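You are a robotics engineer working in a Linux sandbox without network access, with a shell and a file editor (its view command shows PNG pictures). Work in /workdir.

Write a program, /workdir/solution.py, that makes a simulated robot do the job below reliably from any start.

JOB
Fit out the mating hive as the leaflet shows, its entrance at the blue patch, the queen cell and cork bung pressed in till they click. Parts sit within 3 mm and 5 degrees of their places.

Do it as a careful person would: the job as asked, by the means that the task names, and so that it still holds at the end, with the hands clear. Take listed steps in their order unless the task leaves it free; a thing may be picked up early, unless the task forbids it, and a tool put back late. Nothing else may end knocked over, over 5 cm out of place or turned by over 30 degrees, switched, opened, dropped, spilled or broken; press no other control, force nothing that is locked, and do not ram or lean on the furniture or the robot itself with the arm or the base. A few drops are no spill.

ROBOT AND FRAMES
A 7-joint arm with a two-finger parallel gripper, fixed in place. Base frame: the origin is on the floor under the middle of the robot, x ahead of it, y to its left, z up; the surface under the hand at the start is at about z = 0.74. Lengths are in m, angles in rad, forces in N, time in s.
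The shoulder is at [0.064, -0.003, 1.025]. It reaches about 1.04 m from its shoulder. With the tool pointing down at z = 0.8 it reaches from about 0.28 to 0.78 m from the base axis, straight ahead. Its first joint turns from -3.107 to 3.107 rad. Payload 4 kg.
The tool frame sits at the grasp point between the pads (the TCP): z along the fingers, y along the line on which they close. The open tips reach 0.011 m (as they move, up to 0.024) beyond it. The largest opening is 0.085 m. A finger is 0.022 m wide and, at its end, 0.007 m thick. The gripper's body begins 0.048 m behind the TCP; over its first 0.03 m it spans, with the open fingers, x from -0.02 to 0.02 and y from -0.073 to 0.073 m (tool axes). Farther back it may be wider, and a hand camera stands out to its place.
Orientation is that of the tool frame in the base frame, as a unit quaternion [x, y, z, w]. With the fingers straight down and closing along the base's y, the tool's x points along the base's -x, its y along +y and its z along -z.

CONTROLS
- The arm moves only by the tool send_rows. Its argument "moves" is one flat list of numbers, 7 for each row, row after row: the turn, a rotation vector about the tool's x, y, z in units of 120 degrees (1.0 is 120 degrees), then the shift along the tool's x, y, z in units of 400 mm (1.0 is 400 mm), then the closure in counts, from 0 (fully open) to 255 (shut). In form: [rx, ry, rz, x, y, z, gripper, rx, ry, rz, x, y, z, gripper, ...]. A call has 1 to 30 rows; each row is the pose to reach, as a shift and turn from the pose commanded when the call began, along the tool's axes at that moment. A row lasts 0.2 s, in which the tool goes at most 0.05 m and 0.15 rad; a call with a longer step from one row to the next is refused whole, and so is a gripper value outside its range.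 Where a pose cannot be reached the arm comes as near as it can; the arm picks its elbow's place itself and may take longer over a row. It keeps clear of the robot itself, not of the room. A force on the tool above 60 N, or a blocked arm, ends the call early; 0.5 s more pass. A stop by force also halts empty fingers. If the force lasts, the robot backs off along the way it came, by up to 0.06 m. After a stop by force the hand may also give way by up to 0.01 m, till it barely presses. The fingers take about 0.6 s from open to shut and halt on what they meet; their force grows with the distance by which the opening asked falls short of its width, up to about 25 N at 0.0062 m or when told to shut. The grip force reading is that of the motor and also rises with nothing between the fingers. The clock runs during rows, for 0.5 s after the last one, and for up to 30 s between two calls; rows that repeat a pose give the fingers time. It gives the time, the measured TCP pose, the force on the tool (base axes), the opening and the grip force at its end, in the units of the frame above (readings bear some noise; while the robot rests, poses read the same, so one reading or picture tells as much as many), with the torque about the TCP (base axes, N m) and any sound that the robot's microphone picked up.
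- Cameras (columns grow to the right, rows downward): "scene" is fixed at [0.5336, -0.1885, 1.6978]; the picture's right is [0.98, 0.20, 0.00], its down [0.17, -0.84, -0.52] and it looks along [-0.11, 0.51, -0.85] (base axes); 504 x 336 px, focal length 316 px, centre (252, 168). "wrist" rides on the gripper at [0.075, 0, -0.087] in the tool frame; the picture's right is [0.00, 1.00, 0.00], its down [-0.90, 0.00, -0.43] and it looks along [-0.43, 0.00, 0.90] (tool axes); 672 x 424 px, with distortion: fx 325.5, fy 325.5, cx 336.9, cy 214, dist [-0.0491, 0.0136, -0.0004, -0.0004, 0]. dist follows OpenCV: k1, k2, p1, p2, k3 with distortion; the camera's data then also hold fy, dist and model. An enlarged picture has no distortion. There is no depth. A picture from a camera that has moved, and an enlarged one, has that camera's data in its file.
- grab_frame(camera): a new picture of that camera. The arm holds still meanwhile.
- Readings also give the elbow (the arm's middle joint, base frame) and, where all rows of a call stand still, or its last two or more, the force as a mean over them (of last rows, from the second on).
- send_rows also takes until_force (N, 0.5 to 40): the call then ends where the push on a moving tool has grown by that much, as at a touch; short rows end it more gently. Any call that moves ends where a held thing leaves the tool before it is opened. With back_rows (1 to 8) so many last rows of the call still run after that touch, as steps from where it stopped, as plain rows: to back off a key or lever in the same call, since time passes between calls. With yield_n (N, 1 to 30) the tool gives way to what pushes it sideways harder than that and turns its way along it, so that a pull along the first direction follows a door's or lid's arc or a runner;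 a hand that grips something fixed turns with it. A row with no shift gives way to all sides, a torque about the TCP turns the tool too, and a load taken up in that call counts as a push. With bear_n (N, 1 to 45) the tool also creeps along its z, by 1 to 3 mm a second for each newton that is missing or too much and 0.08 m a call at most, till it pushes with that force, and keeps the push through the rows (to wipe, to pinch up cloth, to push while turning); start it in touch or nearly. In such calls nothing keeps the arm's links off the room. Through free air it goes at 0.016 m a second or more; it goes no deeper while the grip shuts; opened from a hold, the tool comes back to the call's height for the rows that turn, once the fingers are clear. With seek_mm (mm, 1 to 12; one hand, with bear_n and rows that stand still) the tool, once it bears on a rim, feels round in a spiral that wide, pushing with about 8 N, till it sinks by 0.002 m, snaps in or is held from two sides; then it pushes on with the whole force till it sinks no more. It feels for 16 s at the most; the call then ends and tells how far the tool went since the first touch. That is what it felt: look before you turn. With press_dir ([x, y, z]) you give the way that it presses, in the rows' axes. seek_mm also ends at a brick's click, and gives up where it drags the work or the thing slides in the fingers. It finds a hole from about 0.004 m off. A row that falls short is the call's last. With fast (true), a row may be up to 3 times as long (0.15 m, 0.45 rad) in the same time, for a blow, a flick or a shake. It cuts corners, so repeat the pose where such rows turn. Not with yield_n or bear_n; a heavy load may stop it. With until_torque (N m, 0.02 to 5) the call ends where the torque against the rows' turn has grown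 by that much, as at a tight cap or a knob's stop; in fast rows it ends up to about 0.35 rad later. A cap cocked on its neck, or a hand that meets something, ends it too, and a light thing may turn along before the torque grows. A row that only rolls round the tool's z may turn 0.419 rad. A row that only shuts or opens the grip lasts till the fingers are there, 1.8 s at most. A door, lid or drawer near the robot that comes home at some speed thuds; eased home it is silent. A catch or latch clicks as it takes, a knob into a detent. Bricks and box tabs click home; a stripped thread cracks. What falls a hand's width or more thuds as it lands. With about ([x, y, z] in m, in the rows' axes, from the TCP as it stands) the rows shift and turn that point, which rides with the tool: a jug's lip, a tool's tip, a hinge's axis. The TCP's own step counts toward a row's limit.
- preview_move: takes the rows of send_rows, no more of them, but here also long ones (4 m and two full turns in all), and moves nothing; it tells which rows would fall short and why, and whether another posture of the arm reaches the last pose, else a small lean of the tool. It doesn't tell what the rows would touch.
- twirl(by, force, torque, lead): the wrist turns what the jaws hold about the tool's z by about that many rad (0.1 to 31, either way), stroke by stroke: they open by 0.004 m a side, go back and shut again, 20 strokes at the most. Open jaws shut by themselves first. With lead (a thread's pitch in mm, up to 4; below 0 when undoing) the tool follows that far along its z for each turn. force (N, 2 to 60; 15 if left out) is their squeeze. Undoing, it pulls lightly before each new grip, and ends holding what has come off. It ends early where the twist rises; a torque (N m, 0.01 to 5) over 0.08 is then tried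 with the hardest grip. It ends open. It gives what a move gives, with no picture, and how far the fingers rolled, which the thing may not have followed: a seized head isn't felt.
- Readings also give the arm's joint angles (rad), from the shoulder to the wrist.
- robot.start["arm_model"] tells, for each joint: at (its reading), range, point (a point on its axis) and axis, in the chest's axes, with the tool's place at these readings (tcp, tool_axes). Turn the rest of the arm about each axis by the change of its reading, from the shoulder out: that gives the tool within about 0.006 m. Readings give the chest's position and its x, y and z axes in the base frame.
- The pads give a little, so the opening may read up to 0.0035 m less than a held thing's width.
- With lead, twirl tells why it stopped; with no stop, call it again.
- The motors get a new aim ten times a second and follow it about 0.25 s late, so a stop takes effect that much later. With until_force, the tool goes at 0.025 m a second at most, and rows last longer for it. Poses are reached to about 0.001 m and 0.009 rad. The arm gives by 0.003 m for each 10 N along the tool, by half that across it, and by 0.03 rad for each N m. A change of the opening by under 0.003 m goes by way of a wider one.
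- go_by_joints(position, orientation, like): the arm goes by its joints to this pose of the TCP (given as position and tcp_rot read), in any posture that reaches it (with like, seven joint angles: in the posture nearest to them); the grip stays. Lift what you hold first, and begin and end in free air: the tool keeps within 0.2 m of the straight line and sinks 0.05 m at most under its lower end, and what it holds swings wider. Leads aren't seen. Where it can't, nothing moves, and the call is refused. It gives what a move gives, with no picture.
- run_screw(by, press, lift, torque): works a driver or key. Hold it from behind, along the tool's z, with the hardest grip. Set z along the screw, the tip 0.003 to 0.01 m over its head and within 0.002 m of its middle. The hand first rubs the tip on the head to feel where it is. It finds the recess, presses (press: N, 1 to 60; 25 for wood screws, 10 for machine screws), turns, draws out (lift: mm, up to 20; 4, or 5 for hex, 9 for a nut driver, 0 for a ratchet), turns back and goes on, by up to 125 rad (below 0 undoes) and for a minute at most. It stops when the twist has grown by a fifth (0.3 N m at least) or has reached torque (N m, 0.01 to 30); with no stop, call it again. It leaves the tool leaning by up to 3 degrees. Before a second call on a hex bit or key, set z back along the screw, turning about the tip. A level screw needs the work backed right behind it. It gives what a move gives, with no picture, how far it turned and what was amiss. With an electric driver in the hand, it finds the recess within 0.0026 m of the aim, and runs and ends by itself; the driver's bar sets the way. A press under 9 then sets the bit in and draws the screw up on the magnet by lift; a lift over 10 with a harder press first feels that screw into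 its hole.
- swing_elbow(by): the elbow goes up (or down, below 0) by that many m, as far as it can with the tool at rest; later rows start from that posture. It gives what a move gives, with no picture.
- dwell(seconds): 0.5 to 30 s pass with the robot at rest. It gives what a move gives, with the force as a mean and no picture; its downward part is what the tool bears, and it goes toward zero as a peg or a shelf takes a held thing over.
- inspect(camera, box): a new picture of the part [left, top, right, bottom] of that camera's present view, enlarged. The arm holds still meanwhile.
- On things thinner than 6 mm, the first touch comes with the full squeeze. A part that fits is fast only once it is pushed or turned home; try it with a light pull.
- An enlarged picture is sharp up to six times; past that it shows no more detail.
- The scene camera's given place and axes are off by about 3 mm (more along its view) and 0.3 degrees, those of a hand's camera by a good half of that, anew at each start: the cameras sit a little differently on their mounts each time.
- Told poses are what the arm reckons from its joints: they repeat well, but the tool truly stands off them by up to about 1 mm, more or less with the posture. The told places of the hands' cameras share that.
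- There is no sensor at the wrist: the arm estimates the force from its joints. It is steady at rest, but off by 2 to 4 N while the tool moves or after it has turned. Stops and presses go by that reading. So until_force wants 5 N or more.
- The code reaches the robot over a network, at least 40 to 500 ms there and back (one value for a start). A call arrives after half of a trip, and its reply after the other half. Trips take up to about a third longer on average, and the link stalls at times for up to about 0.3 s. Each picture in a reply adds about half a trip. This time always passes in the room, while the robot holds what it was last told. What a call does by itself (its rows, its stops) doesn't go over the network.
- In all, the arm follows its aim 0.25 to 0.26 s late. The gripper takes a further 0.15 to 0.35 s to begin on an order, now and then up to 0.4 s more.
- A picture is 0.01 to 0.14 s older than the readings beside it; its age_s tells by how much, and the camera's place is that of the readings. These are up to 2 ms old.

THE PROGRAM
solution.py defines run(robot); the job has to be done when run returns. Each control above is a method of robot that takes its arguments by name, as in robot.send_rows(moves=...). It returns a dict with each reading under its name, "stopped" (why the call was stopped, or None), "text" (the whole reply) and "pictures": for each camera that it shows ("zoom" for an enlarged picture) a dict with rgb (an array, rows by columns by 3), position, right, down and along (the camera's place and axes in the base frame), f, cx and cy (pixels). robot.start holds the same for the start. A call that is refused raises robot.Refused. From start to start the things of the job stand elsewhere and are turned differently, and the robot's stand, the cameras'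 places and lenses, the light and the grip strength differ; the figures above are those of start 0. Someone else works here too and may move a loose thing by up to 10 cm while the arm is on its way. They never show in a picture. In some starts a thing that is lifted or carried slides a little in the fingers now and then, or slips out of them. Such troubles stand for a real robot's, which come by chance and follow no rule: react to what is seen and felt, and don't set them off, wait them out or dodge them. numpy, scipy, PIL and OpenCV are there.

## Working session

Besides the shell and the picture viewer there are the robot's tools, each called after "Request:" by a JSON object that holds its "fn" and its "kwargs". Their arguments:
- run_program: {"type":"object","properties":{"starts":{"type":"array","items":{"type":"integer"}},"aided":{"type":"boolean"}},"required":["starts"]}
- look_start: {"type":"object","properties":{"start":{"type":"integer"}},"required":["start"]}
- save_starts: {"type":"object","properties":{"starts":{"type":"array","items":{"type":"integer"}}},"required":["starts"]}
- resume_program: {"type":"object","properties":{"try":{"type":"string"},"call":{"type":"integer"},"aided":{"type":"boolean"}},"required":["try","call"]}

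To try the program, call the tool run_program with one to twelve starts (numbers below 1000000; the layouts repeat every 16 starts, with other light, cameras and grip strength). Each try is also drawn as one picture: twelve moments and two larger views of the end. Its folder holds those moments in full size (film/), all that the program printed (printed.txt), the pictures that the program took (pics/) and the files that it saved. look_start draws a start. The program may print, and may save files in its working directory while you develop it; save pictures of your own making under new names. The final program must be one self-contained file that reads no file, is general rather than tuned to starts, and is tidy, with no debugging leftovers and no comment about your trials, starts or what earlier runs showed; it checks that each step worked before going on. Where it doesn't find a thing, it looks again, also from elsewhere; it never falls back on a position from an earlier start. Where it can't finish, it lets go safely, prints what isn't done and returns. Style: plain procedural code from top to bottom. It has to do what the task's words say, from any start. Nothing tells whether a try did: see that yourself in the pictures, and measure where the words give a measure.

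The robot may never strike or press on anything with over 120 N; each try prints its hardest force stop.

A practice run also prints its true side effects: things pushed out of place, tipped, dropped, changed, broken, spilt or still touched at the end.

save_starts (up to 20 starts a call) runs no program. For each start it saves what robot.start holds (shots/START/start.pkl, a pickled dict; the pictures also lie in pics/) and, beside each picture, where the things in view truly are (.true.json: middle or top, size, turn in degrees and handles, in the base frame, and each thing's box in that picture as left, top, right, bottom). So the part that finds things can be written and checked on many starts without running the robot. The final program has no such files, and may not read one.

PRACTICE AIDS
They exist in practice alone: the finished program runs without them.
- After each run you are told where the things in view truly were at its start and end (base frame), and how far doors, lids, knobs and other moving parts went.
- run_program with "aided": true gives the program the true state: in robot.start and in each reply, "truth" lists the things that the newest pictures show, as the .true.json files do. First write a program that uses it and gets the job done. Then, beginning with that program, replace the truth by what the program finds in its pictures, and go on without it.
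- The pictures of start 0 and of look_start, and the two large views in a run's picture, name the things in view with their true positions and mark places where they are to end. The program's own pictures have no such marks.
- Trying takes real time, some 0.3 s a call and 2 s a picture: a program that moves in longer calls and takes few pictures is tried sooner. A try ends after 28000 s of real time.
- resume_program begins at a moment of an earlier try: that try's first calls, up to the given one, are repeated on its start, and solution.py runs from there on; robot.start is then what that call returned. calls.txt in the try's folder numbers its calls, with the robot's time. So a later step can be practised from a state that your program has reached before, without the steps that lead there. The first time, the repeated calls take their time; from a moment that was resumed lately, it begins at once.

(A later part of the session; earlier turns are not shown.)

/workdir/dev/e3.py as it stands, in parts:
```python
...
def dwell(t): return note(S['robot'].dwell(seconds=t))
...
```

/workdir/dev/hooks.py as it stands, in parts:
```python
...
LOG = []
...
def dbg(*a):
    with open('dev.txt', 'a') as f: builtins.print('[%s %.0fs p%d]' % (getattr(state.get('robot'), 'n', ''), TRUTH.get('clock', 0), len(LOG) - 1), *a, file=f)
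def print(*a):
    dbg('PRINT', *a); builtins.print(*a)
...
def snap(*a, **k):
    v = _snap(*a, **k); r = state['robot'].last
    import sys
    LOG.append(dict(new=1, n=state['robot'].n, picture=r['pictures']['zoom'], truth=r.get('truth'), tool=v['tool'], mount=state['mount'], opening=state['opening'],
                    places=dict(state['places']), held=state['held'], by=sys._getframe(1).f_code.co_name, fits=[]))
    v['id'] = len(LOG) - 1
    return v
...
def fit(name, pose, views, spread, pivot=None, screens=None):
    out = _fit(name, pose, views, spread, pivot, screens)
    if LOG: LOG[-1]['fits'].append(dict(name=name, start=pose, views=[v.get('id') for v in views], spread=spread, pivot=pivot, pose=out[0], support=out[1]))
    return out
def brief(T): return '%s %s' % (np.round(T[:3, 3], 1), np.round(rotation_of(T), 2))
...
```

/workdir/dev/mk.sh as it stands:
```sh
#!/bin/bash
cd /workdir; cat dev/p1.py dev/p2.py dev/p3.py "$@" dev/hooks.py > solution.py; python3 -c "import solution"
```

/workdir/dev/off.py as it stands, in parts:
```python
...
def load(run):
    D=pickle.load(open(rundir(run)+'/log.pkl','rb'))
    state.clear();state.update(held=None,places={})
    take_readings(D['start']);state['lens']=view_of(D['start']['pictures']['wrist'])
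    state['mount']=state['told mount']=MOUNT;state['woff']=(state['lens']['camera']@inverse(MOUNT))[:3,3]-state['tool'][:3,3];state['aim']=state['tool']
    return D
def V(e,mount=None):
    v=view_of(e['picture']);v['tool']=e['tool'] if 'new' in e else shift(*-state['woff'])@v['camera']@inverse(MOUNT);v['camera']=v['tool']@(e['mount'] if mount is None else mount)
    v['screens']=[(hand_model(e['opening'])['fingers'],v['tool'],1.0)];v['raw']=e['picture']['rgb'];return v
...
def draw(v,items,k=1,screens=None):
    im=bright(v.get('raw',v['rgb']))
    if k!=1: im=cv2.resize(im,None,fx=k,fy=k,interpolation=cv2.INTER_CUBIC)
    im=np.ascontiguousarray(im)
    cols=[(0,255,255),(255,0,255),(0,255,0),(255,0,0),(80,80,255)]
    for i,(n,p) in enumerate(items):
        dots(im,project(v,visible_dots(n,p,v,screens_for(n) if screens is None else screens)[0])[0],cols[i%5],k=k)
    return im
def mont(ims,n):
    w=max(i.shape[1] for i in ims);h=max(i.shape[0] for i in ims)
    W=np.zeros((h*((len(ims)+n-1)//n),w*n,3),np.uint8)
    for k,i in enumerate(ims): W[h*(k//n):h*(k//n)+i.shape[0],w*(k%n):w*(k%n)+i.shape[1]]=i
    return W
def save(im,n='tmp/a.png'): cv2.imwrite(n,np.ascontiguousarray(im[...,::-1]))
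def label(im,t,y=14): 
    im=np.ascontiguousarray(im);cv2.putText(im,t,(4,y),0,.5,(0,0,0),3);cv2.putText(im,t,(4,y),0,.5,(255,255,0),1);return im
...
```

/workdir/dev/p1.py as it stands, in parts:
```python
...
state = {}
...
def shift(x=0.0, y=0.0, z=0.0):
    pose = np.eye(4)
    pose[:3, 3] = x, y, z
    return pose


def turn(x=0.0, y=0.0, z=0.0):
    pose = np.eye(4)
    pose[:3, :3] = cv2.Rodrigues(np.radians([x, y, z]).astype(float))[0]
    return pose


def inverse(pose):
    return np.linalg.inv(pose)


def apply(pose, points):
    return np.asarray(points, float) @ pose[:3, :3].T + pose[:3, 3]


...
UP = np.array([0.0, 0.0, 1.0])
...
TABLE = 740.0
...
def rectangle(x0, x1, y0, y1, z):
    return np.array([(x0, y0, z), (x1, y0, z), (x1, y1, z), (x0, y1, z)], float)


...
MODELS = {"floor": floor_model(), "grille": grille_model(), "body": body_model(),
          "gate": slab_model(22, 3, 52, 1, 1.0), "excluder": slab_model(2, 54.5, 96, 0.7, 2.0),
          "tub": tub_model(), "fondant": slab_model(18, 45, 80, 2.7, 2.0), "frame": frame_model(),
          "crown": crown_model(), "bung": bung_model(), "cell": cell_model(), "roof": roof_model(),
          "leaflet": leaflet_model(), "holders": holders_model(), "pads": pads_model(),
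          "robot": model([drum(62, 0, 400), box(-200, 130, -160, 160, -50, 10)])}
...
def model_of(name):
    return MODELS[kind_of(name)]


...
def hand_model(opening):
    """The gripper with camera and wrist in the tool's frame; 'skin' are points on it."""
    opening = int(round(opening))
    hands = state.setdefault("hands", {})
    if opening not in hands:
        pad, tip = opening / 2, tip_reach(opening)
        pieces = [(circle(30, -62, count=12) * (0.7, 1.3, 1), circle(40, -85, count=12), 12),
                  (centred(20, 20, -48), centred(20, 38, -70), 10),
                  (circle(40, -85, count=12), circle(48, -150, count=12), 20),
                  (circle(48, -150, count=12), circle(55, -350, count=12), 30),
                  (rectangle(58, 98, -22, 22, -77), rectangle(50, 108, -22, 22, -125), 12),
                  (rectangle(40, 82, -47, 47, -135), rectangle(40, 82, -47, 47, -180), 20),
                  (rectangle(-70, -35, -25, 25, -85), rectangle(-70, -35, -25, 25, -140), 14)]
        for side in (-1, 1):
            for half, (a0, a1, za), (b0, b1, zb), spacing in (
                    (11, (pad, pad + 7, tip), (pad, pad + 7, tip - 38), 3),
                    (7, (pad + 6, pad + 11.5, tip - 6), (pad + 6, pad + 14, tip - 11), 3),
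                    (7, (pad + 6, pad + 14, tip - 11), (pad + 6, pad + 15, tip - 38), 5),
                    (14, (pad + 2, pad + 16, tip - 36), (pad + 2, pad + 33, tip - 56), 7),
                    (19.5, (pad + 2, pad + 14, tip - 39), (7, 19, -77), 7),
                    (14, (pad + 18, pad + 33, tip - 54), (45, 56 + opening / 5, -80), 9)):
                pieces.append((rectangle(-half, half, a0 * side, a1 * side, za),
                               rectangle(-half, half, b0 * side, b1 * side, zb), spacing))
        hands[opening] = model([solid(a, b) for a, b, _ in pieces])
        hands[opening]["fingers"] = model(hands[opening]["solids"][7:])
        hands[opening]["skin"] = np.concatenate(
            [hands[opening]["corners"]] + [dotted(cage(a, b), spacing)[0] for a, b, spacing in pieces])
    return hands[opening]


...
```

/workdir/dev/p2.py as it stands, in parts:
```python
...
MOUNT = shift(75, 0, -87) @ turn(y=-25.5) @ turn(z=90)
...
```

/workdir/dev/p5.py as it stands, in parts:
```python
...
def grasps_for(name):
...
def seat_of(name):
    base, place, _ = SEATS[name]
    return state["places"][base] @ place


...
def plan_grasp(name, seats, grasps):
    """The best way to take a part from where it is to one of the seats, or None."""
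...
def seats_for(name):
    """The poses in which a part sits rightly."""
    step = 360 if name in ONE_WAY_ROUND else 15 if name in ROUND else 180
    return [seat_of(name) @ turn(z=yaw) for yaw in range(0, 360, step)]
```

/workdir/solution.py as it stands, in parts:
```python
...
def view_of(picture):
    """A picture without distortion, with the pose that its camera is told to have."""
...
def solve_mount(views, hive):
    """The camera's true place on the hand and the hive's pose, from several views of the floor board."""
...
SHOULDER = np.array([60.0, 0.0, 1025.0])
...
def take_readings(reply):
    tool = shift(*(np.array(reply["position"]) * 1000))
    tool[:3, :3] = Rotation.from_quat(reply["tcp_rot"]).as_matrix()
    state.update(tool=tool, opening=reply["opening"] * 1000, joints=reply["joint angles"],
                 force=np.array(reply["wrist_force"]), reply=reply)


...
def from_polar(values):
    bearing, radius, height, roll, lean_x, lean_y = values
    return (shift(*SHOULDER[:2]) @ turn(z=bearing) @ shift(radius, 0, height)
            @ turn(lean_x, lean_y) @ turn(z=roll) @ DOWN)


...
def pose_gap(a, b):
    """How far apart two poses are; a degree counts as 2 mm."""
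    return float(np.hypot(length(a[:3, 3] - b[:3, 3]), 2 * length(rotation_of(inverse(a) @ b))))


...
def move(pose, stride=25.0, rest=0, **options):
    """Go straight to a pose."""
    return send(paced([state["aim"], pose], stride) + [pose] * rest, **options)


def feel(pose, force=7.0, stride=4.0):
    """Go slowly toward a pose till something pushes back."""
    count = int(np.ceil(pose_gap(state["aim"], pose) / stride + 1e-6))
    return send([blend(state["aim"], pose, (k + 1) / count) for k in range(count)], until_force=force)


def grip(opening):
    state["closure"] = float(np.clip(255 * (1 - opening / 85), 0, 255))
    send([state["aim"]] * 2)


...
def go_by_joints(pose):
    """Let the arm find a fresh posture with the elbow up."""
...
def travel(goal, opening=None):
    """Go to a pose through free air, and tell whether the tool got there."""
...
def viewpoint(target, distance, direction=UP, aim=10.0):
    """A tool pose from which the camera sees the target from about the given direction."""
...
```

View /workdir/tmp/a.png

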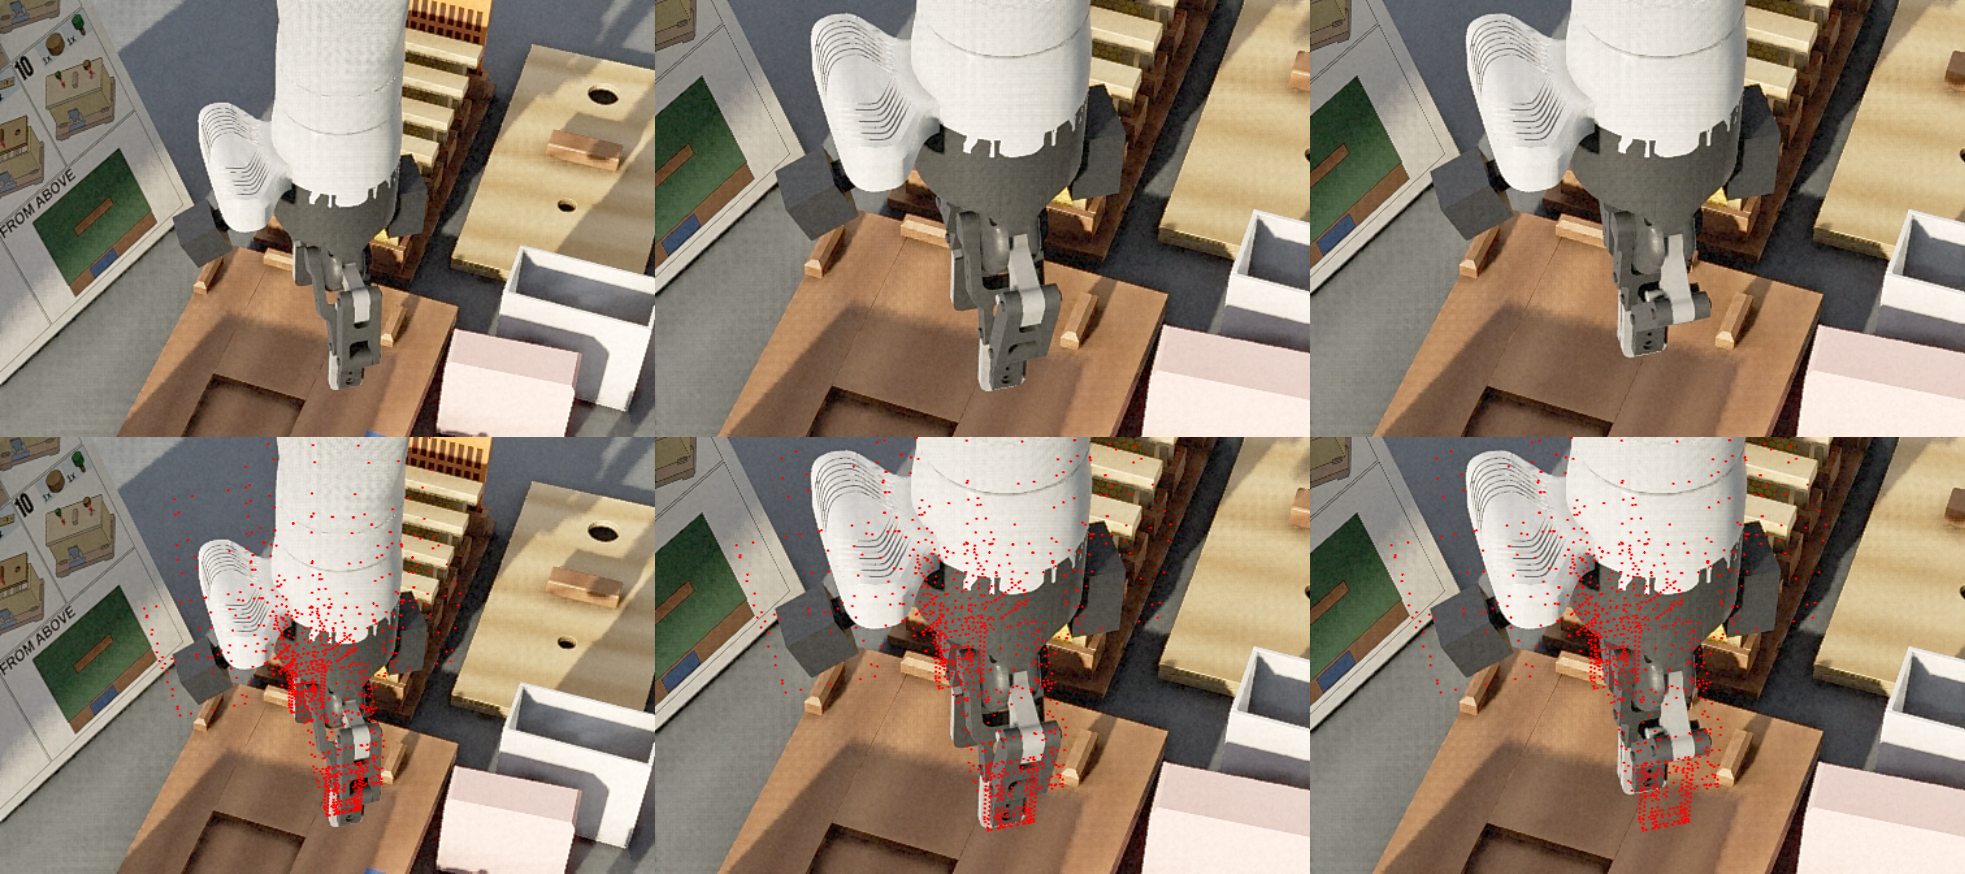

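```bash
cd /workdir && python3 - <<'EOF'
s=open('/workdir/dev/p1.py').read()
s=s.replace("(rectangle(58, 98, -22, 22, -77), rectangle(50, 108, -22, 22, -125), 12)","(rectangle(58, 94, -22, 22, -78), rectangle(58, 106, -22, 22, -120), 12)")
s=s.replace("(rectangle(-70, -35, -25, 25, -85), rectangle(-70, -35, -25, 25, -140), 14)","(rectangle(-60, -35, -25, 25, -87), rectangle(-60, -35, -25, 25, -135), 14)")
s=s.replace("(rectangle(40, 82, -47, 47, -135), rectangle(40, 82, -47, 47, -180), 20)","(rectangle(40, 76, -47, 47, -125), rectangle(40, 76, -47, 47, -170), 20)")
open('/workdir/dev/p1.py','w').write(s)
EOF
cat > dev/p6.py <<'EOF'
# ---------------------------------------------------------------- taking and putting

def home_in(goal, heights, way=UP):
    """Near a pose in steps, making up each time for how far the arm lags behind its aim."""
    for height in heights:
        lag = inverse(state["tool"]) @ state["aim"]
        lag = lag if pose_gap(lag, np.eye(4)) < 4 else np.eye(4)
        move(shift(*(way * height)) @ goal @ lag, stride=12.0, rest=2)
        dbg('  home', height, brief(inverse(shift(*(way * height)) @ goal) @ state["tool"]), 'lag', brief(lag))


def corners_of(name, pose=None):
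    return apply(state["places"][name] if pose is None else pose, model_of(name)["corners"])


def take(name):
    """Pick a part up.  Gives the grasp, or None."""
    grasp = plan_grasp(name, seats_for(name), grasps_for(name))
    if grasp is None:
        return None
    dbg('plan', name, brief(grasp["pose"]), {k: grasp[k] for k in ('opening', 'room', 'height', 'cost')})
    depth = corners_of(name)[:, 2].max() - apply(state["places"][name] @ grasp["pose"], hand_model(grasp["opening"])["skin"])[:, 2].min()
    if not travel(shift(z=depth + 30) @ state["places"][name] @ grasp["pose"], 70):
        return None
    views = []
    for spread, height in (((4, 4, 1, 1, 1, 3), 10), ((1.5, 1.5, 1, 1, 1, 1), 3)):
        views.append(snap(corners_of(name)))
        before = state["places"][name]
        state["places"][name], support, _ = fit(name, before, views, spread)
        dbg(' seen', name, brief(inverse(before) @ state["places"][name]), round(support, 2))
        goal = state["places"][name] @ grasp["pose"]
        if height == 3:
            grip(grasp["opening"])
        home_in(goal, [depth + height])
    stopped = feel(goal @ inverse(state["tool"]) @ state["aim"])
    dbg(' down', stopped, brief(inverse(goal) @ state["tool"]), state["force"])
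    grip(0)
    dbg(' shut', state["opening"], state["reply"]["grip_force"], brief(inverse(goal) @ state["tool"]), state["force"])
    pose = state["places"].pop(name)
    state["held"] = (name, inverse(grasp["pose"]))
    stopped = feel(shift(*(pose[:3, 2] * 35)) @ state["aim"], force=20, stride=5)
    dbg(' lifted', stopped, state["opening"], state["force"])
    return grasp


def look_at_work(name, spread=1.0):
    """Measure how the part lies in the fingers and where its seat is."""
    base, in_hand = SEATS[name][0], state["held"][1]
    view = snap(np.concatenate([corners_of(name, state["tool"] @ in_hand), corners_of(name, seat_of(name))]), 25)
    pose, support, firm = fit(name, view["tool"] @ in_hand, [view], np.array([2, 0.3, 2, 1, 3, 0.5]) * spread,
                           pivot=view["tool"] @ shift(z=15))
    dbg(' in hand', name, brief(inverse(view["tool"] @ in_hand) @ pose), round(support, 2), np.sqrt(np.diag(np.linalg.inv(firm))))
    state["held"] = (name, inverse(view["tool"]) @ pose)
    if name not in ("crown", "roof"):
        view["screens"].append((model_of(name), pose, 1.0))
        before = state["places"][base]
        state["places"][base], support, firm = fit(base, before, [view], np.array([1, 1, 0.3, 0.05, 0.05, 0.4]) * spread)
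        dbg(' base', base, brief(inverse(before) @ state["places"][base]), round(support, 2), np.sqrt(np.diag(np.linalg.inv(firm))))


def put(name, grasp):
    """Put the held part into its seat."""
    entry, way_round = SEATS[name][2], inverse(seat_of(name)) @ grasp["seat"]

    def goal():
        return seat_of(name) @ way_round @ inverse(state["held"][1])

    if not travel(shift(z=(110 if name == "gate" else entry) + 25) @ goal()):
        return False
    look_at_work(name)
    if name == "gate":
        move(shift(*(-8 * state["places"]["body"][:3, 1])) @ shift(z=entry + 85) @ goal())
        move(shift(*(-8 * state["places"]["body"][:3, 1])) @ shift(z=entry + 20) @ goal())
    home_in(goal(), [entry + 14, entry + 9])
    look_at_work(name, 0.5)
    home_in(goal(), [entry + 6, entry + 4, entry + 2])
    end = shift(z=grasp["height"]) @ goal() @ inverse(state["tool"]) @ state["aim"]
    stopped = feel(shift(z=-min(10, entry - grasp["height"])) @ state["aim"], stride=1.5) or feel(shift(z=3) @ end) or feel(shift(z=0 if grasp["height"] else -6) @ end, stride=1)
    dbg(' inserted', stopped, brief(inverse(seat_of(name) @ way_round) @ state["tool"] @ state["held"][1]), state["force"])
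    snap(corners_of(name, seat_of(name)), 25)
    if name in ROUND:
        stopped = feel(shift(z=-15) @ state["aim"], force=25, stride=1)
        dbg(' pressed', stopped, brief(inverse(seat_of(name) @ way_round) @ state["tool"] @ state["held"][1]), state["force"])
    if stopped:
        move(shift(z=state["tool"][2, 3] - state["aim"][2, 3]) @ state["aim"])
    grip(grasp["width"] + 4)
    state["held"], state["places"][name] = None, seat_of(name) @ way_round
    dbg(' open', state["opening"], state["force"])
    feel(shift(z=12) @ state["aim"])
    move(shift(z=40) @ state["aim"] @ shift(z=-40 if name == "gate" else 0))
    grip(85)
    before = state["places"][name]
    state["places"][name], support, firm = fit(name, before, [snap(corners_of(name), 20)], (2, 2, 2, 1, 1, 1))
    dbg('SEATED', name, brief(inverse(before) @ state["places"][name]), round(support, 2), np.sqrt(np.diag(np.linalg.inv(firm))))
    return True


EOF
cat > dev/e7.py <<'EOF'
TN={'hive body':'body','floor grille':'grille','feeder tub':'tub','comb frame':'frame','fondant block':'fondant','entrance gate':'gate','crown board':'crown','hive roof':'roof','queen excluder':'excluder','queen cell':'cell','cork bung':'bung','leaflet':'leaflet'}
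def true_pose(t):
    k=TN[t['name']];c=np.array(t['centre'])*1000
    if k=='body': return shift(*c)@turn(z=t['yaw'])@shift(0,5,-50)
    return shift(*c)@turn(z=t['yaw'])@turn(y=t.get('tilt',0) if k=='cell' else 0)@shift(0,0,-MODELS[k]['middle'][2])
def true_places(entries):
    T={};fr={}
    for e in entries:
        for t in e['truth'] or []:
            if t['name'] not in TN: continue
            if TN[t['name']]=='frame': fr[round(t['centre'][1]*100)]=true_pose(t)
            else: T[TN[t['name']]]=true_pose(t)
    for i,k in enumerate(sorted(fr,reverse=True)): T['frame %d'%(i+1)]=fr[k]
    return T
def begin(robot):
    state.clear()
    state.update(robot=robot, held=None, mount=MOUNT, places={"robot": shift(*SHOULDER[:2], TABLE)})
    take_readings(robot.start)
    state.update(aim=state["tool"], closure=255 * max(0.0, 1 - state["opening"] / 85),
                 lens=view_of(robot.start["pictures"]["wrist"]))

def run(robot):
    begin(robot)
    move(shift(z=max(0,1100-state['aim'][2,3]))@state['aim'],45)
    first=from_polar((45,420,1130,0,0,0))
    go_by_joints(first)
    travel(first,85)
    views=[snap()]
    hive=true_places(LOG+[robot.start])['frame 1']@shift(-195,0,20)
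    for x,y in[(300,0),(-300,0),(0,0)]:
        travel(viewpoint(apply(hive,(x,y,-28)),470 if x else 330,aim=8),85)
        views.append(snap())
    views.append(snap(corners_of('pads',state['tool']),3))
    state['mount'],hive=solve_mount(views,hive)
    state['places'].update(true_places(LOG+[robot.start]),floor=hive,holders=hive)
    for name in SEATS:
        grasp=take(name)
        if grasp is None or not put(name,grasp):
            print('failed',name);return
EOF
echo '#!/bin/bash
cd /workdir; cat dev/p[0-9].py "$@" dev/hooks.py > solution.py; python3 -c "import solution"' > dev/mk.sh; dev/mk.sh dev/e7.py
```

```text
(no output)
```

Request:
{"fn": "run_program", "kwargs": {"starts": [27], "aided": true}}

```text
start 27: the program ran to its end; ended at 12 s after 4 calls; force stops 0; side effects: none; picture: runs/011_start27/film.png
truly, at the start (base frame, m): hive body middle [0.193, 0.729, 0.79], turned -49.0 degrees; floor grille middle [0.15, 0.386, 0.748], turned -41.0 degrees; feeder tub middle [0.638, 0.379, 0.786], turned -137.0 degrees; comb frame middle [0.545, 0.311, 0.788], turned -45.0 degrees; fondant block middle [0.346, 0.224, 0.78], turned -46.0 degrees; comb frame middle [0.573, 0.283, 0.788], turned -45.0 degrees; comb frame middle [0.601, 0.254, 0.788], turned -45.0 degrees; comb frame middle [0.629, 0.226, 0.788], turned -45.0 degrees; entrance gate middle [0.233, 0.297, 0.771], turned -45.0 degrees; comb frame middle [0.658, 0.198, 0.788], turned -45.0 degrees; crown board middle [0.523, 0.083, 0.753], turned -41.0 degrees; hive roof middle [0.039, 0.602, 0.769], turned -53.0 degrees; queen excluder middle [0.691, 0.164, 0.796], turned -45.0 degrees; queen cell middle [0.223, 0.428, 0.762], turned 45.0 degrees; cork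 bung middle [0.316, 0.313, 0.75], turned 133.0 degrees
truly, at the end (base frame, m): hive body middle [0.193, 0.729, 0.79], turned -49.0 degrees; floor grille middle [0.15, 0.386, 0.748], turned -41.0 degrees; feeder tub middle [0.638, 0.379, 0.786], turned -137.0 degrees; comb frame middle [0.545, 0.311, 0.788], turned -45.0 degrees; fondant block middle [0.346, 0.224, 0.78], turned -46.0 degrees; comb frame middle [0.573, 0.283, 0.788], turned -45.0 degrees; comb frame middle [0.601, 0.254, 0.788], turned -45.0 degrees; comb frame middle [0.629, 0.226, 0.788], turned -45.0 degrees; entrance gate middle [0.233, 0.297, 0.771], turned -45.0 degrees; comb frame middle [0.658, 0.198, 0.788], turned -45.0 degrees; crown board middle [0.523, 0.083, 0.753], turned -41.0 degrees; hive roof middle [0.039, 0.602, 0.769], turned -53.0 degrees; queen excluder middle [0.691, 0.164, 0.796], turned -45.0 degrees; queen cell middle [0.223, 0.428, 0.762], turned 45.0 degrees; cork bung middle [0.316, 0.313, 0.75], turned 133.0 degrees
Traceback (most recent call last):
  File "solution.py", line 982, in run
    try: _run(Spy(robot))
         ~~~~^^^^^^^^^^^^
  File "solution.py", line 930, in run
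    views=[snap()]
           ~~~~^^
  File "solution.py", line 967, in snap
    v = _snap(*a, **k); r = state['robot'].last
  File "solution.py", line 385, in snap
    take_readings(state["robot"].inspect(camera="wrist", box=corners))
    ~~~~~~~~~~~~~^^^^^^^^^^^^^^^^^^^^^^^^^^^^^^^^^^^^^^^^^^^^^^^^^^^^^
  File "solution.py", line 529, in take_readings
    tool = shift(*(np.array(reply["position"]) * 1000))
                            ~~~~~^^^^^^^^^^^^
KeyError: 'position'
```

```bash
cd /workdir; cut -c1-220 runs/011_start27/dev.txt | head -90
```

```text
cut: runs/011_start27/dev.txt: No such file or directory
```

```bash
cd /workdir && python3 - <<'EOF'
s=open('dev/p2.py').read()
s=s.replace('''    take_readings(state["robot"].inspect(camera="wrist", box=corners))
    view = view_of(state["reply"]["pictures"]["zoom"])
''','''    take_readings(state["robot"].dwell(seconds=0.5))
    view = view_of(state["robot"].inspect(camera="wrist", box=corners)["pictures"]["zoom"])
''')
open('dev/p2.py','w').write(s)
EOF
dev/mk.sh dev/e7.py
```

```text
(no output)
```

Request:
{"fn": "run_program", "kwargs": {"starts": [27], "aided": true}}

```text
start 27: the program ran to its end; ended at 484 s after 291 calls; force stops 0; side effects: none; picture: runs/012_start27/film.png
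truly, at the start (base frame, m): hive body middle [0.193, 0.729, 0.79], turned -49.0 degrees; floor grille middle [0.15, 0.386, 0.748], turned -41.0 degrees; feeder tub middle [0.638, 0.379, 0.786], turned -137.0 degrees; comb frame middle [0.545, 0.311, 0.788], turned -45.0 degrees; fondant block middle [0.346, 0.224, 0.78], turned -46.0 degrees; comb frame middle [0.573, 0.283, 0.788], turned -45.0 degrees; comb frame middle [0.601, 0.254, 0.788], turned -45.0 degrees; comb frame middle [0.629, 0.226, 0.788], turned -45.0 degrees; entrance gate middle [0.233, 0.297, 0.771], turned -45.0 degrees; comb frame middle [0.658, 0.198, 0.788], turned -45.0 degrees; crown board middle [0.523, 0.083, 0.753], turned -41.0 degrees; hive roof middle [0.039, 0.602, 0.769], turned -53.0 degrees; queen excluder middle [0.691, 0.164, 0.796], turned -45.0 degrees; queen cell middle [0.223, 0.428, 0.762], turned 45.0 degrees; cork bung middle [0.316, 0.313, 0.75], turned 133.0 degrees
truly, at the end (base frame, m): hive body middle [0.403, 0.447, 0.82], turned -45.0 degrees; floor grille middle [0.382, 0.473, 0.772], turned -45.0 degrees; feeder tub middle [0.473, 0.385, 0.816], turned -45.0 degrees; comb frame middle [0.335, 0.52, 0.828], turned -45.0 degrees; fondant block middle [0.473, 0.386, 0.814], turned -44.0 degrees; comb frame middle [0.36, 0.497, 0.828], turned -45.0 degrees; comb frame middle [0.438, 0.426, 0.876], turned 105.0 degrees; comb frame middle [0.629, 0.226, 0.788], turned -45.0 degrees; entrance gate middle [0.332, 0.424, 0.796], turned -45.0 degrees; comb frame middle [0.658, 0.198, 0.788], turned -45.0 degrees; crown board middle [0.523, 0.083, 0.753], turned -41.0 degrees; hive roof middle [0.039, 0.602, 0.769], turned -53.0 degrees; queen excluder middle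 [0.447, 0.41, 0.818], turned -45.0 degrees; queen cell middle [0.223, 0.428, 0.762], turned 45.0 degrees; cork bung middle [0.316, 0.313, 0.75], turned 133.0 degrees; leaflet middle [0.615, 0.641, 0.873], turned -53.0 degrees
failed frame 3
```

```bash
cd /workdir; cut -c1-220 runs/012_start27/dev.txt | head -70
```

```text
[16 31s p4] plan grille [-0. -0. 30.] [  0. 180.   0.] {'opening': 22, 'room': 6.0, 'height': np.float64(0.0), 'cost': np.float64(2.8266924017792006)}
[19 38s p5]  seen grille [0.3 0.2 0.3] [ 0.16  0.16 -0.09] 0.89
[20 40s p5]   home 21.180607711861285 [ 0.2 -0.2  0.4] [-0.05 -0.08 -0.12] lag [-0.1 -0.   0.2] [0.04 0.06 0.04]
[22 42s p6]  seen grille [-0.  -0.   0.1] [0.03 0.01 0.01] 0.88
[24 46s p6]   home 14.180607711861285 [-0.1  0.2 -0.3] [-0.02 -0.09 -0.11] lag [-0.3  0.1 -0.1] [0.09 0.14 0.16]
[25 48s p6]  down None [ 0.1 -0.4  0.1] [0.17 0.08 0.14] [-0.8  0.7  0.7]
[26 49s p6]  shut 7.9 35.2 [ 0.1 -0.2  0. ] [0.17 0.08 0.14] [-1.1  0.8  0.7]
[27 52s p6]  lifted None 7.9 [ 0.2 -0.4 -1.2]
[30 57s p7]  in hand grille [-0.1  0.   0.6] [ 0.02 -0.28 -0.  ] 0.86 [0.12 0.11 0.24 0.4  0.41 0.15]
[30 57s p7]  base floor [-0.  -0.8  0.3] [0.01 0.01 0.17] 0.62 [0.13 0.14 0.14 0.05 0.05 0.11]
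[31 59s p7]   home 20 [-0.6  0.2 -0.1] [ 0.23 -0.01 -0.16] lag [-0.2  0.3 -0.2] [ 0.08  0.12 -0.06]
[32 61s p7]   home 15 [ 0.2 -0.1 -0.6] [-0.2   0.16  0.35] lag [ 0.4  0.1 -0.1] [-0.15  0.13  0.1 ]
[34 62s p8]  in hand grille [ 0.  -0.  -0.1] [-0.02  0.06 -0.04] 0.86 [0.12 0.08 0.24 0.3  0.4  0.13]
[34 62s p8]  base floor [ 0.2 -0.1  0.2] [0.   0.   0.02] 0.57 [0.13 0.14 0.11 0.02 0.02 0.11]
[35 64s p8]   home 12 [0.  0.3 0.9] [ 0.35  0.   -0.1 ] lag [0.2 0.2 0.4] [ 0.11 -0.17 -0.16]
[36 66s p8]   home 10 [ 0.3  0.2 -0.5] [-0.46 -0.16 -0.1 ] lag [ 0.2 -0.2 -0.6] [-0.24 -0.17 -0.06]
[37 67s p8]   home 8 [ 0.1 -0.   0. ] [ 0.2  -0.06 -0.1 ] lag [-0.1 -0.4 -0.1] [ 0.22 -0.01  0.04]
[40 72s p8]  inserted stopped in row 9: the force on the tool changed by as much as was asked; the commanded pose now lies on the row's line, as far along as the tool got [0.1 0.2 0.5] [-0.03  0.13  0.1 ] [-0.9  0.1  0.2
[44 77s p9]  open 11.9 [-0.4  0.6  0. ]
[49 84s p10] SEATED grille [ 0.5 -0.3  0.1] [0.27 0.1  0.17] 0.82 [0.08 0.08 0.27 0.27 0.27 0.08]
[49 84s p10] plan body [ -0.  -62.   94.5] [  0. 180.   0.] {'opening': 26, 'room': 6.0, 'height': np.float64(0.0), 'cost': np.float64(4.991551971756527)}
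[52 89s p11]  seen body [ 0.1  1.1 -0. ] [0.39 0.11 0.02] 0.72
[53 92s p11]   home 39.433659373756655 [0.3 0.8 0.2] [ 0.43 -0.   -0.05] lag [-0.   0.3 -0.2] [ 0.14 -0.1   0.22]
[55 93s p12]  seen body [-0.1  0.1  0. ] [ 0.02 -0.03 -0.  ] 0.66
[57 97s p12]   home 32.433659373756655 [-0.  -0.8 -0.2] [-0.26 -0.15 -0.05] lag [-0.4 -0.5 -0.3] [-0.3 -0.1 -0.2]
[58 100s p12]  down None [0.1 0.7 0.3] [-0.21 -0.05 -0.05] [ 0.5 -0.1  0.3]
[59 101s p12]  shut 11.9 34.6 [ 0.   0.  -0.9] [ 0.08  0.32 -0.05] [0.8 0.8 0. ]
[60 104s p12]  lifted None 11.9 [-1.5  0.4 -3.5]
[63 110s p13]  in hand body [-0.1 -0.8 -6.2] [-0.6   0.02  0.02] 0.76 [0.21 0.07 0.3  0.1  0.15 0.06]
[63 110s p13]  base floor [0.4 0.7 0.2] [ 0.01  0.   -0.25] 0.73 [0.16 0.16 0.24 0.05 0.05 0.13]
[64 112s p13]   home 25 [-0.2  0.5 -0.1] [-0.04 -0.09 -0.05] lag [-0.8  0.7 -0.2] [-0.2   0.08 -0.07]
[65 113s p13]   home 20 [-0.4  0.3  0.1] [-0.21  0.1  -0.05] lag [-0.6  0.2 -0.1] [-0.16  0.17 -0.02]
[67 115s p14]  in hand body [ 0.2  0.2 -0.1] [ 0.1  -0.07  0.02] 0.73 [0.2  0.06 0.28 0.1  0.15 0.05]
[67 115s p14]  base floor [-0.1  0.   0. ] [0.   0.   0.03] 0.72 [0.15 0.15 0.14 0.02 0.02 0.11]
[68 116s p14]   home 17 [ 0.4 -0.4 -0.1] [ 0.21  0.07 -0.05] lag [-0.2 -0.1 -0. ] [ 0.08 -0.04  0.15]
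[69 118s p14]   home 15 [-0.4 -0.2  0.2] [-0.19 -0.01  0.47] lag [-0.5  0.4  0. ] [-0.13 -0.11  0.2 ]
[70 119s p14]   home 13 [-0.1  0.2 -0.2] [ 0.27 -0.08 -0.05] lag [-0.1  0.6 -0.2] [ 0.06 -0.09 -0.27]
[73 125s p14]  inserted stopped in row 7: the force on the tool changed by as much as was asked; the commanded pose now lies on the row's line, as far along as the tool got [-0.5  0.1  1.5] [ 0.04  0.05 -0.06] [ 0.6 -0.2
[77 129s p15]  open 15.5 [-0.1  0.1 -1.1]
[82 136s p16] SEATED body [-0.7  1.2  1.3] [0.37 0.12 0.05] 0.71 [0.15 0.09 0.16 0.08 0.13 0.06]
[82 136s p16] plan gate [ -0.  -14.6  55.2] [-118.14 -118.14  -17.66] {'opening': 58, 'room': 6.0, 'height': np.float64(0.0), 'cost': np.float64(10.932187589753376)}
[85 142s p17]  seen gate [0.3 0.7 0.2] [ 0.13  0.01 -0.03] 0.95
[86 145s p17]   home 28.406734995182546 [ 0.  -0.   0.1] [-0.13 -0.11  0.27] lag [ 0.4  0.1 -0.1] [-0.1  -0.16  0.24]
[88 146s p18]  seen gate [-0.   0.1  0.3] [ 0.13 -0.   -0.01] 0.94
[90 150s p18]   home 21.406734995182546 [ 0.4  0.  -0.2] [-0.13 -0.24  0.26] lag [ 0.3  0.1 -0.1] [ 0.03 -0.05 -0.03]
[91 152s p18]  down None [ 0.1 -0.2  0.4] [ 0.16 -0.15 -0.21] [ 0.4  0.1 -0.1]
[92 154s p18]  shut 43.9 34.7 [-0.3 -0.   0.3] [ 0.39  0.2  -0.22] [0.5 0.4 0.7]
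[93 156s p18]  lifted None 43.9 [-1.3 -0.4 -2.2]
[96 162s p19]  in hand gate [ 0.1 -0.4 -2.1] [-1.33 -0.08 -0.06] 0.86 [0.56 0.2  0.97 0.6  0.37 0.37]
[96 162s p19]  base body [ 0.3 -0.4 -0.1] [-0.06 -0.01 -0.03] 0.53 [0.13 0.15 0.27 0.05 0.05 0.06]
[99 167s p19]   home 39 [-0.2  1.3 -0.2] [ 0.1  -0.11 -0.16] lag [ 0.2  0.9 -0.3] [-0.1   0.11  0.16]
[100 169s p19]   home 34 [ 0.  -0.4 -0.5] [-0.08 -0.16  0.33] lag [ 0.5 -0.4 -0.1] [-0.21  0.22  0.31]
[102 170s p20]  in hand gate [ 0.  0. -0.] [-0.01 -0.01 -0.01] 0.76 [0.61 0.15 0.83 0.47 1.44 0.24]
[102 170s p20]  base body [-0.1 -0.4 -0. ] [-0.01 -0.   -0.01] 0.74 [0.16 0.19 0.15 0.02 0.02 0.11]
[103 172s p20]   home 31 [-0.4 -0.2  1. ] [-0.13  0.31  0.17] lag [0.3 0.1 0.5] [-0.21  0.25  0.04]
[104 173s p20]   home 29 [-0.   0.1 -0.1] [-0.24  0.26  0.15] lag [ 0.7  0.2 -0.5] [-0.07 -0.06 -0.13]
[105 175s p20]   home 27 [ 0.6 -0.3 -0.4] [ 0.22 -0.34 -0.36] lag [ 0.7  0.1 -0.4] [ 0.16 -0.32 -0.28]
[108 181s p20]  inserted stopped in row 6: the force on the tool changed by as much as was asked; the commanded pose now lies on the row's line, as far along as the tool got [0.3 0.4 2.2] [ 0.2  -0.05 -0.09] [-0.2 -0.4  
[112 185s p21]  open 47.9 [ 0.1 -0.2 -0.4]
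[117 192s p22] SEATED gate [0.2 0.4 0. ] [-0.07  0.01 -0.03] 0.87 [0.51 0.52 1.78 0.98 0.98 0.53]
[117 192s p22] plan excluder [ -0.    0.  100.5] [127.28 127.28   0.  ] {'opening': 18, 'room': 6.0, 'height': np.float64(0.0), 'cost': np.float64(0.6374446116050114)}
[120 198s p23]  seen excluder [0.7 0.8 0.1] [-0.26  0.96 -0.08] 0.48
[121 201s p23]   home 29.92636689048595 [ 0.1 -0.6 -0.2] [-0.1   0.    0.25] lag [ 0.5 -0.1 -0.4] [0.11 0.07 0.22]
[123 202s p24]  seen excluder [-2.  -0.3  0. ] [-0.24  1.2  -0.04] 0.46
[125 206s p24]   home 22.92636689048595 [ 0.1 -0.3 -0.3] [-0.09 -0.01 -0.2 ] lag [ 0.4  0.4 -0.2] [ 0.21  0.07 -0.03]
[126 208s p24]  down None [0.  0.6 0.8] [ 0.36 -0.19  0.31] [-0.5  0.5  1.5]
[127 210s p24]  shut 4.0 31.2 [0.2 0.2 0.3] [ 0.47 -0.15  0.21] [-0.7  1.1  1.3]
[128 212s p24]  lifted None 4.0 [ 0.7  0.4 -2.7]
[131 218s p25]  in hand excluder [0.1 0.1 0.4] [ 0.12 -0.01  0.12] 0.74 [0.93 0.09 0.82 0.21 0.82 0.12]
[131 218s p25]  base body [-0.   0.5 -0.4] [-0.05 -0.02  0.01] 0.68 [0.09 0.08 0.13 0.04 0.04 0.04]
```

```bash
cd /workdir
sed -n '71,$p' runs/012_start27/dev.txt | grep -v ' home' | sed 's/stopped in row.*tool got/STOP/' | cut -c1-200
```

```text
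[135 223s p26]  in hand excluder [-0.1  0.   0.1] [ 0.01  0.01 -0.1 ] 0.74 [0.7  0.08 0.66 0.19 0.68 0.11]
[135 223s p26]  base body [ 0.1 -0.2 -0. ] [-0.01 -0.    0.01] 0.69 [0.08 0.08 0.1  0.02 0.02 0.04]
[141 238s p26]  inserted STOP [-0.2  0.5  1.2] [-0.42  0.14  0.06] [-0.2  0.4  0.5]
[145 243s p27]  open 7.9 [ 0.6  1.  -0.7]
[150 250s p28] SEATED excluder [ 1.4 -0.2  0.5] [ 0.09 -1.07 -0.06] 0.61 [0.66 0.64 1.19 0.57 0.56 0.11]
[150 250s p28] plan tub [ -0.    0.  104.9] [127.28 127.28   0.  ] {'opening': 64, 'room': 6.0, 'height': np.float64(16.0), 'cost': np.float64(51.30448507905893)}
[153 257s p29]  seen tub [-0.3 -0.   0.1] [ 0.24 -0.02 -0.2 ] 0.73
[156 261s p30]  seen tub [ 0.  -0.2  0. ] [-0.2  0.  -0. ] 0.7
[159 267s p30]  down None [-0.6 -1.  -1.3] [ 0.23 -0.13  0.34] [-0.9  0.8  0.6]
[160 269s p30]  shut 50.2 35.2 [-0.5 -0.9 -1.3] [ 0.33 -0.17  0.34] [-0.7  0.4  0.3]
[161 271s p30]  lifted None 50.2 [ 0.2  0.7 -1.8]
[164 278s p31]  in hand tub [ 0.3  0.7 -1.4] [ 0.03 -0.21 -0.  ] 0.69 [0.12 0.08 0.21 0.12 0.13 0.11]
[164 278s p31]  base body [0.1 0.2 0.1] [-0.01 -0.01 -0.01] 0.68 [0.14 0.12 0.19 0.05 0.05 0.05]
[168 284s p32]  in hand tub [ 0.  -0.1 -0. ] [-0.08 -0.01 -0.  ] 0.69 [0.12 0.07 0.2  0.11 0.13 0.1 ]
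[168 284s p32]  base body [-0.  0.  0.] [-0.   -0.    0.02] 0.68 [0.13 0.11 0.13 0.02 0.02 0.05]
[174 297s p32]  inserted None [ 0.2 -0.1 16.5] [-0.01 -0.18 -0.07] [ 0.1  0.3 -0.7]
[177 301s p33]  open 54.1 [0.5 0.1 0.3]
[182 307s p34] SEATED tub [ 0.5  0.1 -0.1] [-0.27 -0.17  0.61] 0.67 [0.15 0.15 0.34 0.15 0.15 0.1 ]
[182 307s p34] plan fondant [-0.  0. 93.] [127.28 127.28   0.  ] {'opening': 50, 'room': 6.0, 'height': np.float64(27.5), 'cost': np.float64(82.66942489074692)}
[185 314s p35]  seen fondant [-0.1  0.6 -0.2] [ 0.23  0.02 -0.49] 0.73
[188 318s p36]  seen fondant [-0.1 -0.1 -0. ] [-0.07  0.01 -0.  ] 0.75
[191 323s p36]  down None [-0.2 -0.2  0.1] [ 0.05  0.24 -0.02] [-1.9  1.2 -0.5]
[192 325s p36]  shut 36.0 34.9 [-0.1 -0.  -0.3] [-0.15 -0.21 -0.02] [-1.6  2.  -0.4]
[193 328s p36]  lifted None 36.0 [ 0.3 -0.2 -4.9]
[196 333s p37]  in hand fondant [-0.1  0.4  0.2] [ 0.15  0.06 -0.  ] 0.58 [0.18 0.09 0.27 0.36 0.21 0.17]
[196 333s p37]  base tub [ 0.   0.2 -0. ] [-0.   -0.   -0.02] 0.7 [0.29 0.28 0.3  0.05 0.05 0.35]
[200 338s p38]  in hand fondant [-0.1 -0.1 -0.1] [ 0.04  0.08 -0.01] 0.61 [0.17 0.08 0.26 0.32 0.2  0.14]
[200 338s p38]  base tub [-0.3 -0.  -0. ] [ 0.   -0.    0.03] 0.67 [0.22 0.22 0.15 0.02 0.02 0.19]
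[206 351s p38]  inserted None [ 0.1  0.3 27.6] [0.15 0.12 0.06] [ 0.6  0.1 -4.4]
[209 354s p39]  open 40.300000000000004 [ 0.4 -0.3 -0.7]
[214 360s p40] SEATED fondant [0.  0.2 0.5] [0.21 0.03 0.13] 0.64 [0.45 0.46 0.56 0.62 0.62 0.16]
[214 360s p40] plan frame 1 [-0.   0.  95.9] [127.28 127.28   0.  ] {'opening': 27, 'room': np.float64(3.09797974644664), 'height': np.float64(5.0), 'cost': np.float64(21.479478200016615)}
[217 365s p41]  seen frame 1 [-0.2  1.3  0.8] [ 0.13  0.02 -0.09] 0.83
[220 369s p42]  seen frame 1 [0.  0.5 0.6] [0.27 0.04 0.07] 0.88
[223 374s p42]  down None [ 0.  -0.  -0.2] [-0.27  0.13  0.06] [-0.8 -0.4 -0.5]
[224 376s p42]  shut 18.2 35.0 [-0.1 -0.1 -0.2] [-0.12  0.07  0.06] [-0.6 -0.4 -0.6]
[225 378s p42]  lifted None 18.2 [ 0.3 -0.4  0.5]
[228 384s p43]  in hand frame 1 [-0.1 -0.4 -0.4] [ 0.52  0.03 -0.1 ] 0.82 [0.29 0.12 0.79 0.97 0.73 0.16]
[228 384s p43]  base body [ 0.  -0.4 -0.1] [-0.01  0.   -0.03] 0.71 [0.09 0.1  0.14 0.04 0.05 0.05]
[232 390s p44]  in hand frame 1 [-0.1 -0.  -0.1] [ 0.01  0.01 -0.07] 0.83 [0.25 0.09 0.64 0.49 0.59 0.13]
[232 390s p44]  base body [-0.1  0.1 -0.1] [-0.01  0.    0.  ] 0.64 [0.09 0.09 0.11 0.02 0.02 0.05]
[238 399s p44]  inserted None [-0.4 -0.1  5.7] [ 0.03 -0.07 -0.36] [-0.9 -0.1 -0.2]
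[241 402s p45]  open 22.1 [-1.4 -0.1  0. ]
[246 409s p46] SEATED frame 1 [-0.3  0.6  1.5] [ 0.31 -0.07 -0.09] 0.88 [0.6  0.59 0.84 0.8  0.81 0.14]
[246 409s p46] plan frame 2 [-0.   0.  95.9] [127.28 127.28   0.  ] {'opening': 27, 'room': np.float64(3.8050865276331365), 'height': np.float64(0.0), 'cost': np.float64(3.97054004394082)}
[249 414s p47]  seen frame 2 [0.2 1.3 0.8] [ 0.23  0.04 -0.05] 0.88
[252 418s p48]  seen frame 2 [-0.1  0.6  0.4] [0.38 0.03 0.04] 0.86
[255 424s p48]  down None [-0.3  0.2  0.3] [ 0.06  0.31 -0.44] [-0.7  0.   0. ]
[256 425s p48]  shut 18.2 35.2 [-0.5  0.1  0.6] [ 0.06  0.31 -0.44] [-0.6 -0.1 -0.4]
[257 428s p48]  lifted None 18.2 [ 0.5  1.6 -1.3]
[260 434s p49]  in hand frame 2 [-0.1 -0.1  0.6] [-0.34  0.02 -0.34] 0.82 [0.24 0.12 0.79 0.97 0.7  0.16]
[260 434s p49]  base body [ 0.2 -0.1 -0. ] [-0.01 -0.   -0.01] 0.68 [0.09 0.08 0.14 0.04 0.05 0.05]
[264 439s p50]  in hand frame 2 [-0.  -0.2 -0.1] [ 0.55  0.   -0.03] 0.8 [0.27 0.09 0.63 0.5  0.62 0.14]
[264 439s p50]  base body [-0.3  0.1  0. ] [-0.   -0.   -0.02] 0.68 [0.08 0.08 0.1  0.02 0.02 0.04]
[270 450s p50]  inserted STOP [0.  1.3 1.6] [ 0.17  0.1  -0.01] [-1.3 -0.9  0.7]
[274 455s p51]  open 22.1 [-0.6 -1.5 -0.8]
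[279 461s p52] SEATED frame 2 [-0.3  0.3  2. ] [ 0.15 -0.09  0.24] 0.91 [0.59 0.59 0.82 0.8  0.8  0.15]
[279 461s p52] plan frame 3 [-0.   0.  95.9] [127.28 127.28   0.  ] {'opening': 27, 'room': np.float64(3.0979797464465832), 'height': np.float64(0.0), 'cost': np.float64(6.504694846388685)}
[282 467s p53]  seen frame 3 [-0.2  1.8  0.9] [ 0.08  0.03 -0.03] 0.75
[285 470s p54]  seen frame 3 [0.  0.6 0.4] [ 0.42  0.02 -0.  ] 0.82
[288 476s p54]  down None [0.2 0.3 0.1] [ 0.12 -0.31  0.2 ] [-0.7  0.2  1.7]
[289 477s p54]  shut 18.2 34.8 [ 0.9 -0.2 -1. ] [0.2  0.1  0.15] [-1.3  0.   2.9]
[290 480s p54]  lifted None 18.2 [ 0.4 -0.8 -1.6]
[291 484s p54]    >> send_rows ['stopped in row 14: the held thing left the tool; the commanded pose is now the measured one']
[291 484s p54] PRINT failed frame 3
```

View /workdir/runs/012_start27/film.png

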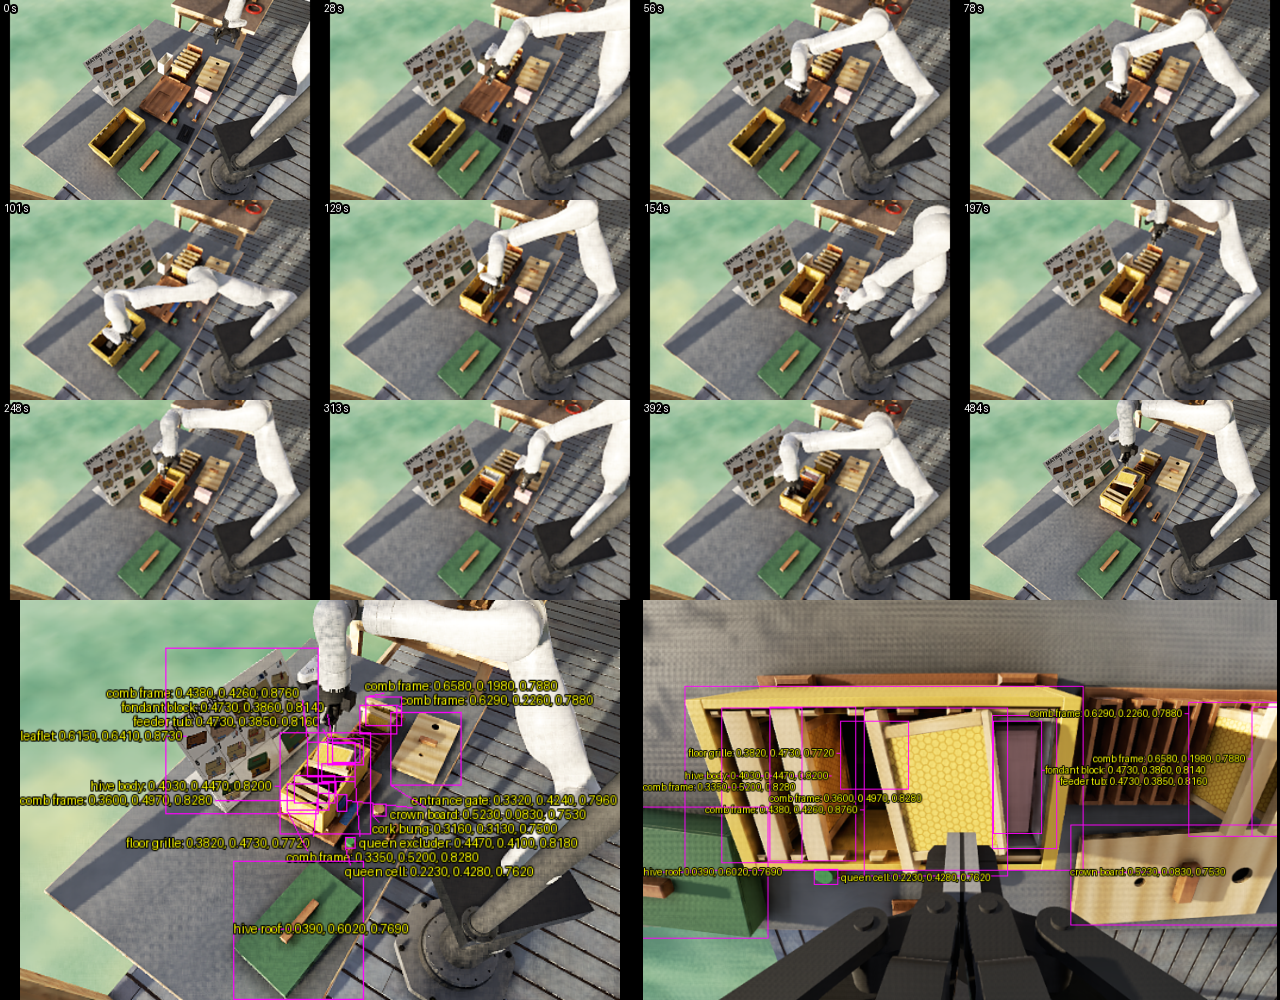

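```bash
cd /workdir && cat > tmp/show.py <<'EOF'
"""show.py RUN idx,idx,... [cols] [scale]: logged pictures with their fits"""
exec(open('/workdir/dev/off.py').read())
run=sys.argv[1];run=int(run) if run.isdigit() else run
D=load(run);L=D['log'];ims=[]
k=float(sys.argv[4]) if len(sys.argv)>4 else 1
for i in sys.argv[2].split(','):
    e=L[int(i.rstrip('r'))];v=V(e);state['places']=e['places']
    items=[] if i.endswith('r') else list({f['name']:f['pose'] for f in e['fits']}.items())
    ims.append(label(draw(v,items,k=k),'%s %s '%(i,e['by'])+' '.join('%s %.2f'%(f['name'],f['support']) for f in e['fits'][-3:])))
save(mont(ims,int(sys.argv[3]) if len(sys.argv)>3 else 3))
EOF
python3 tmp/show.py 12 20,24,26,28,38,42,44,50,52
```

```text
(no output)
```

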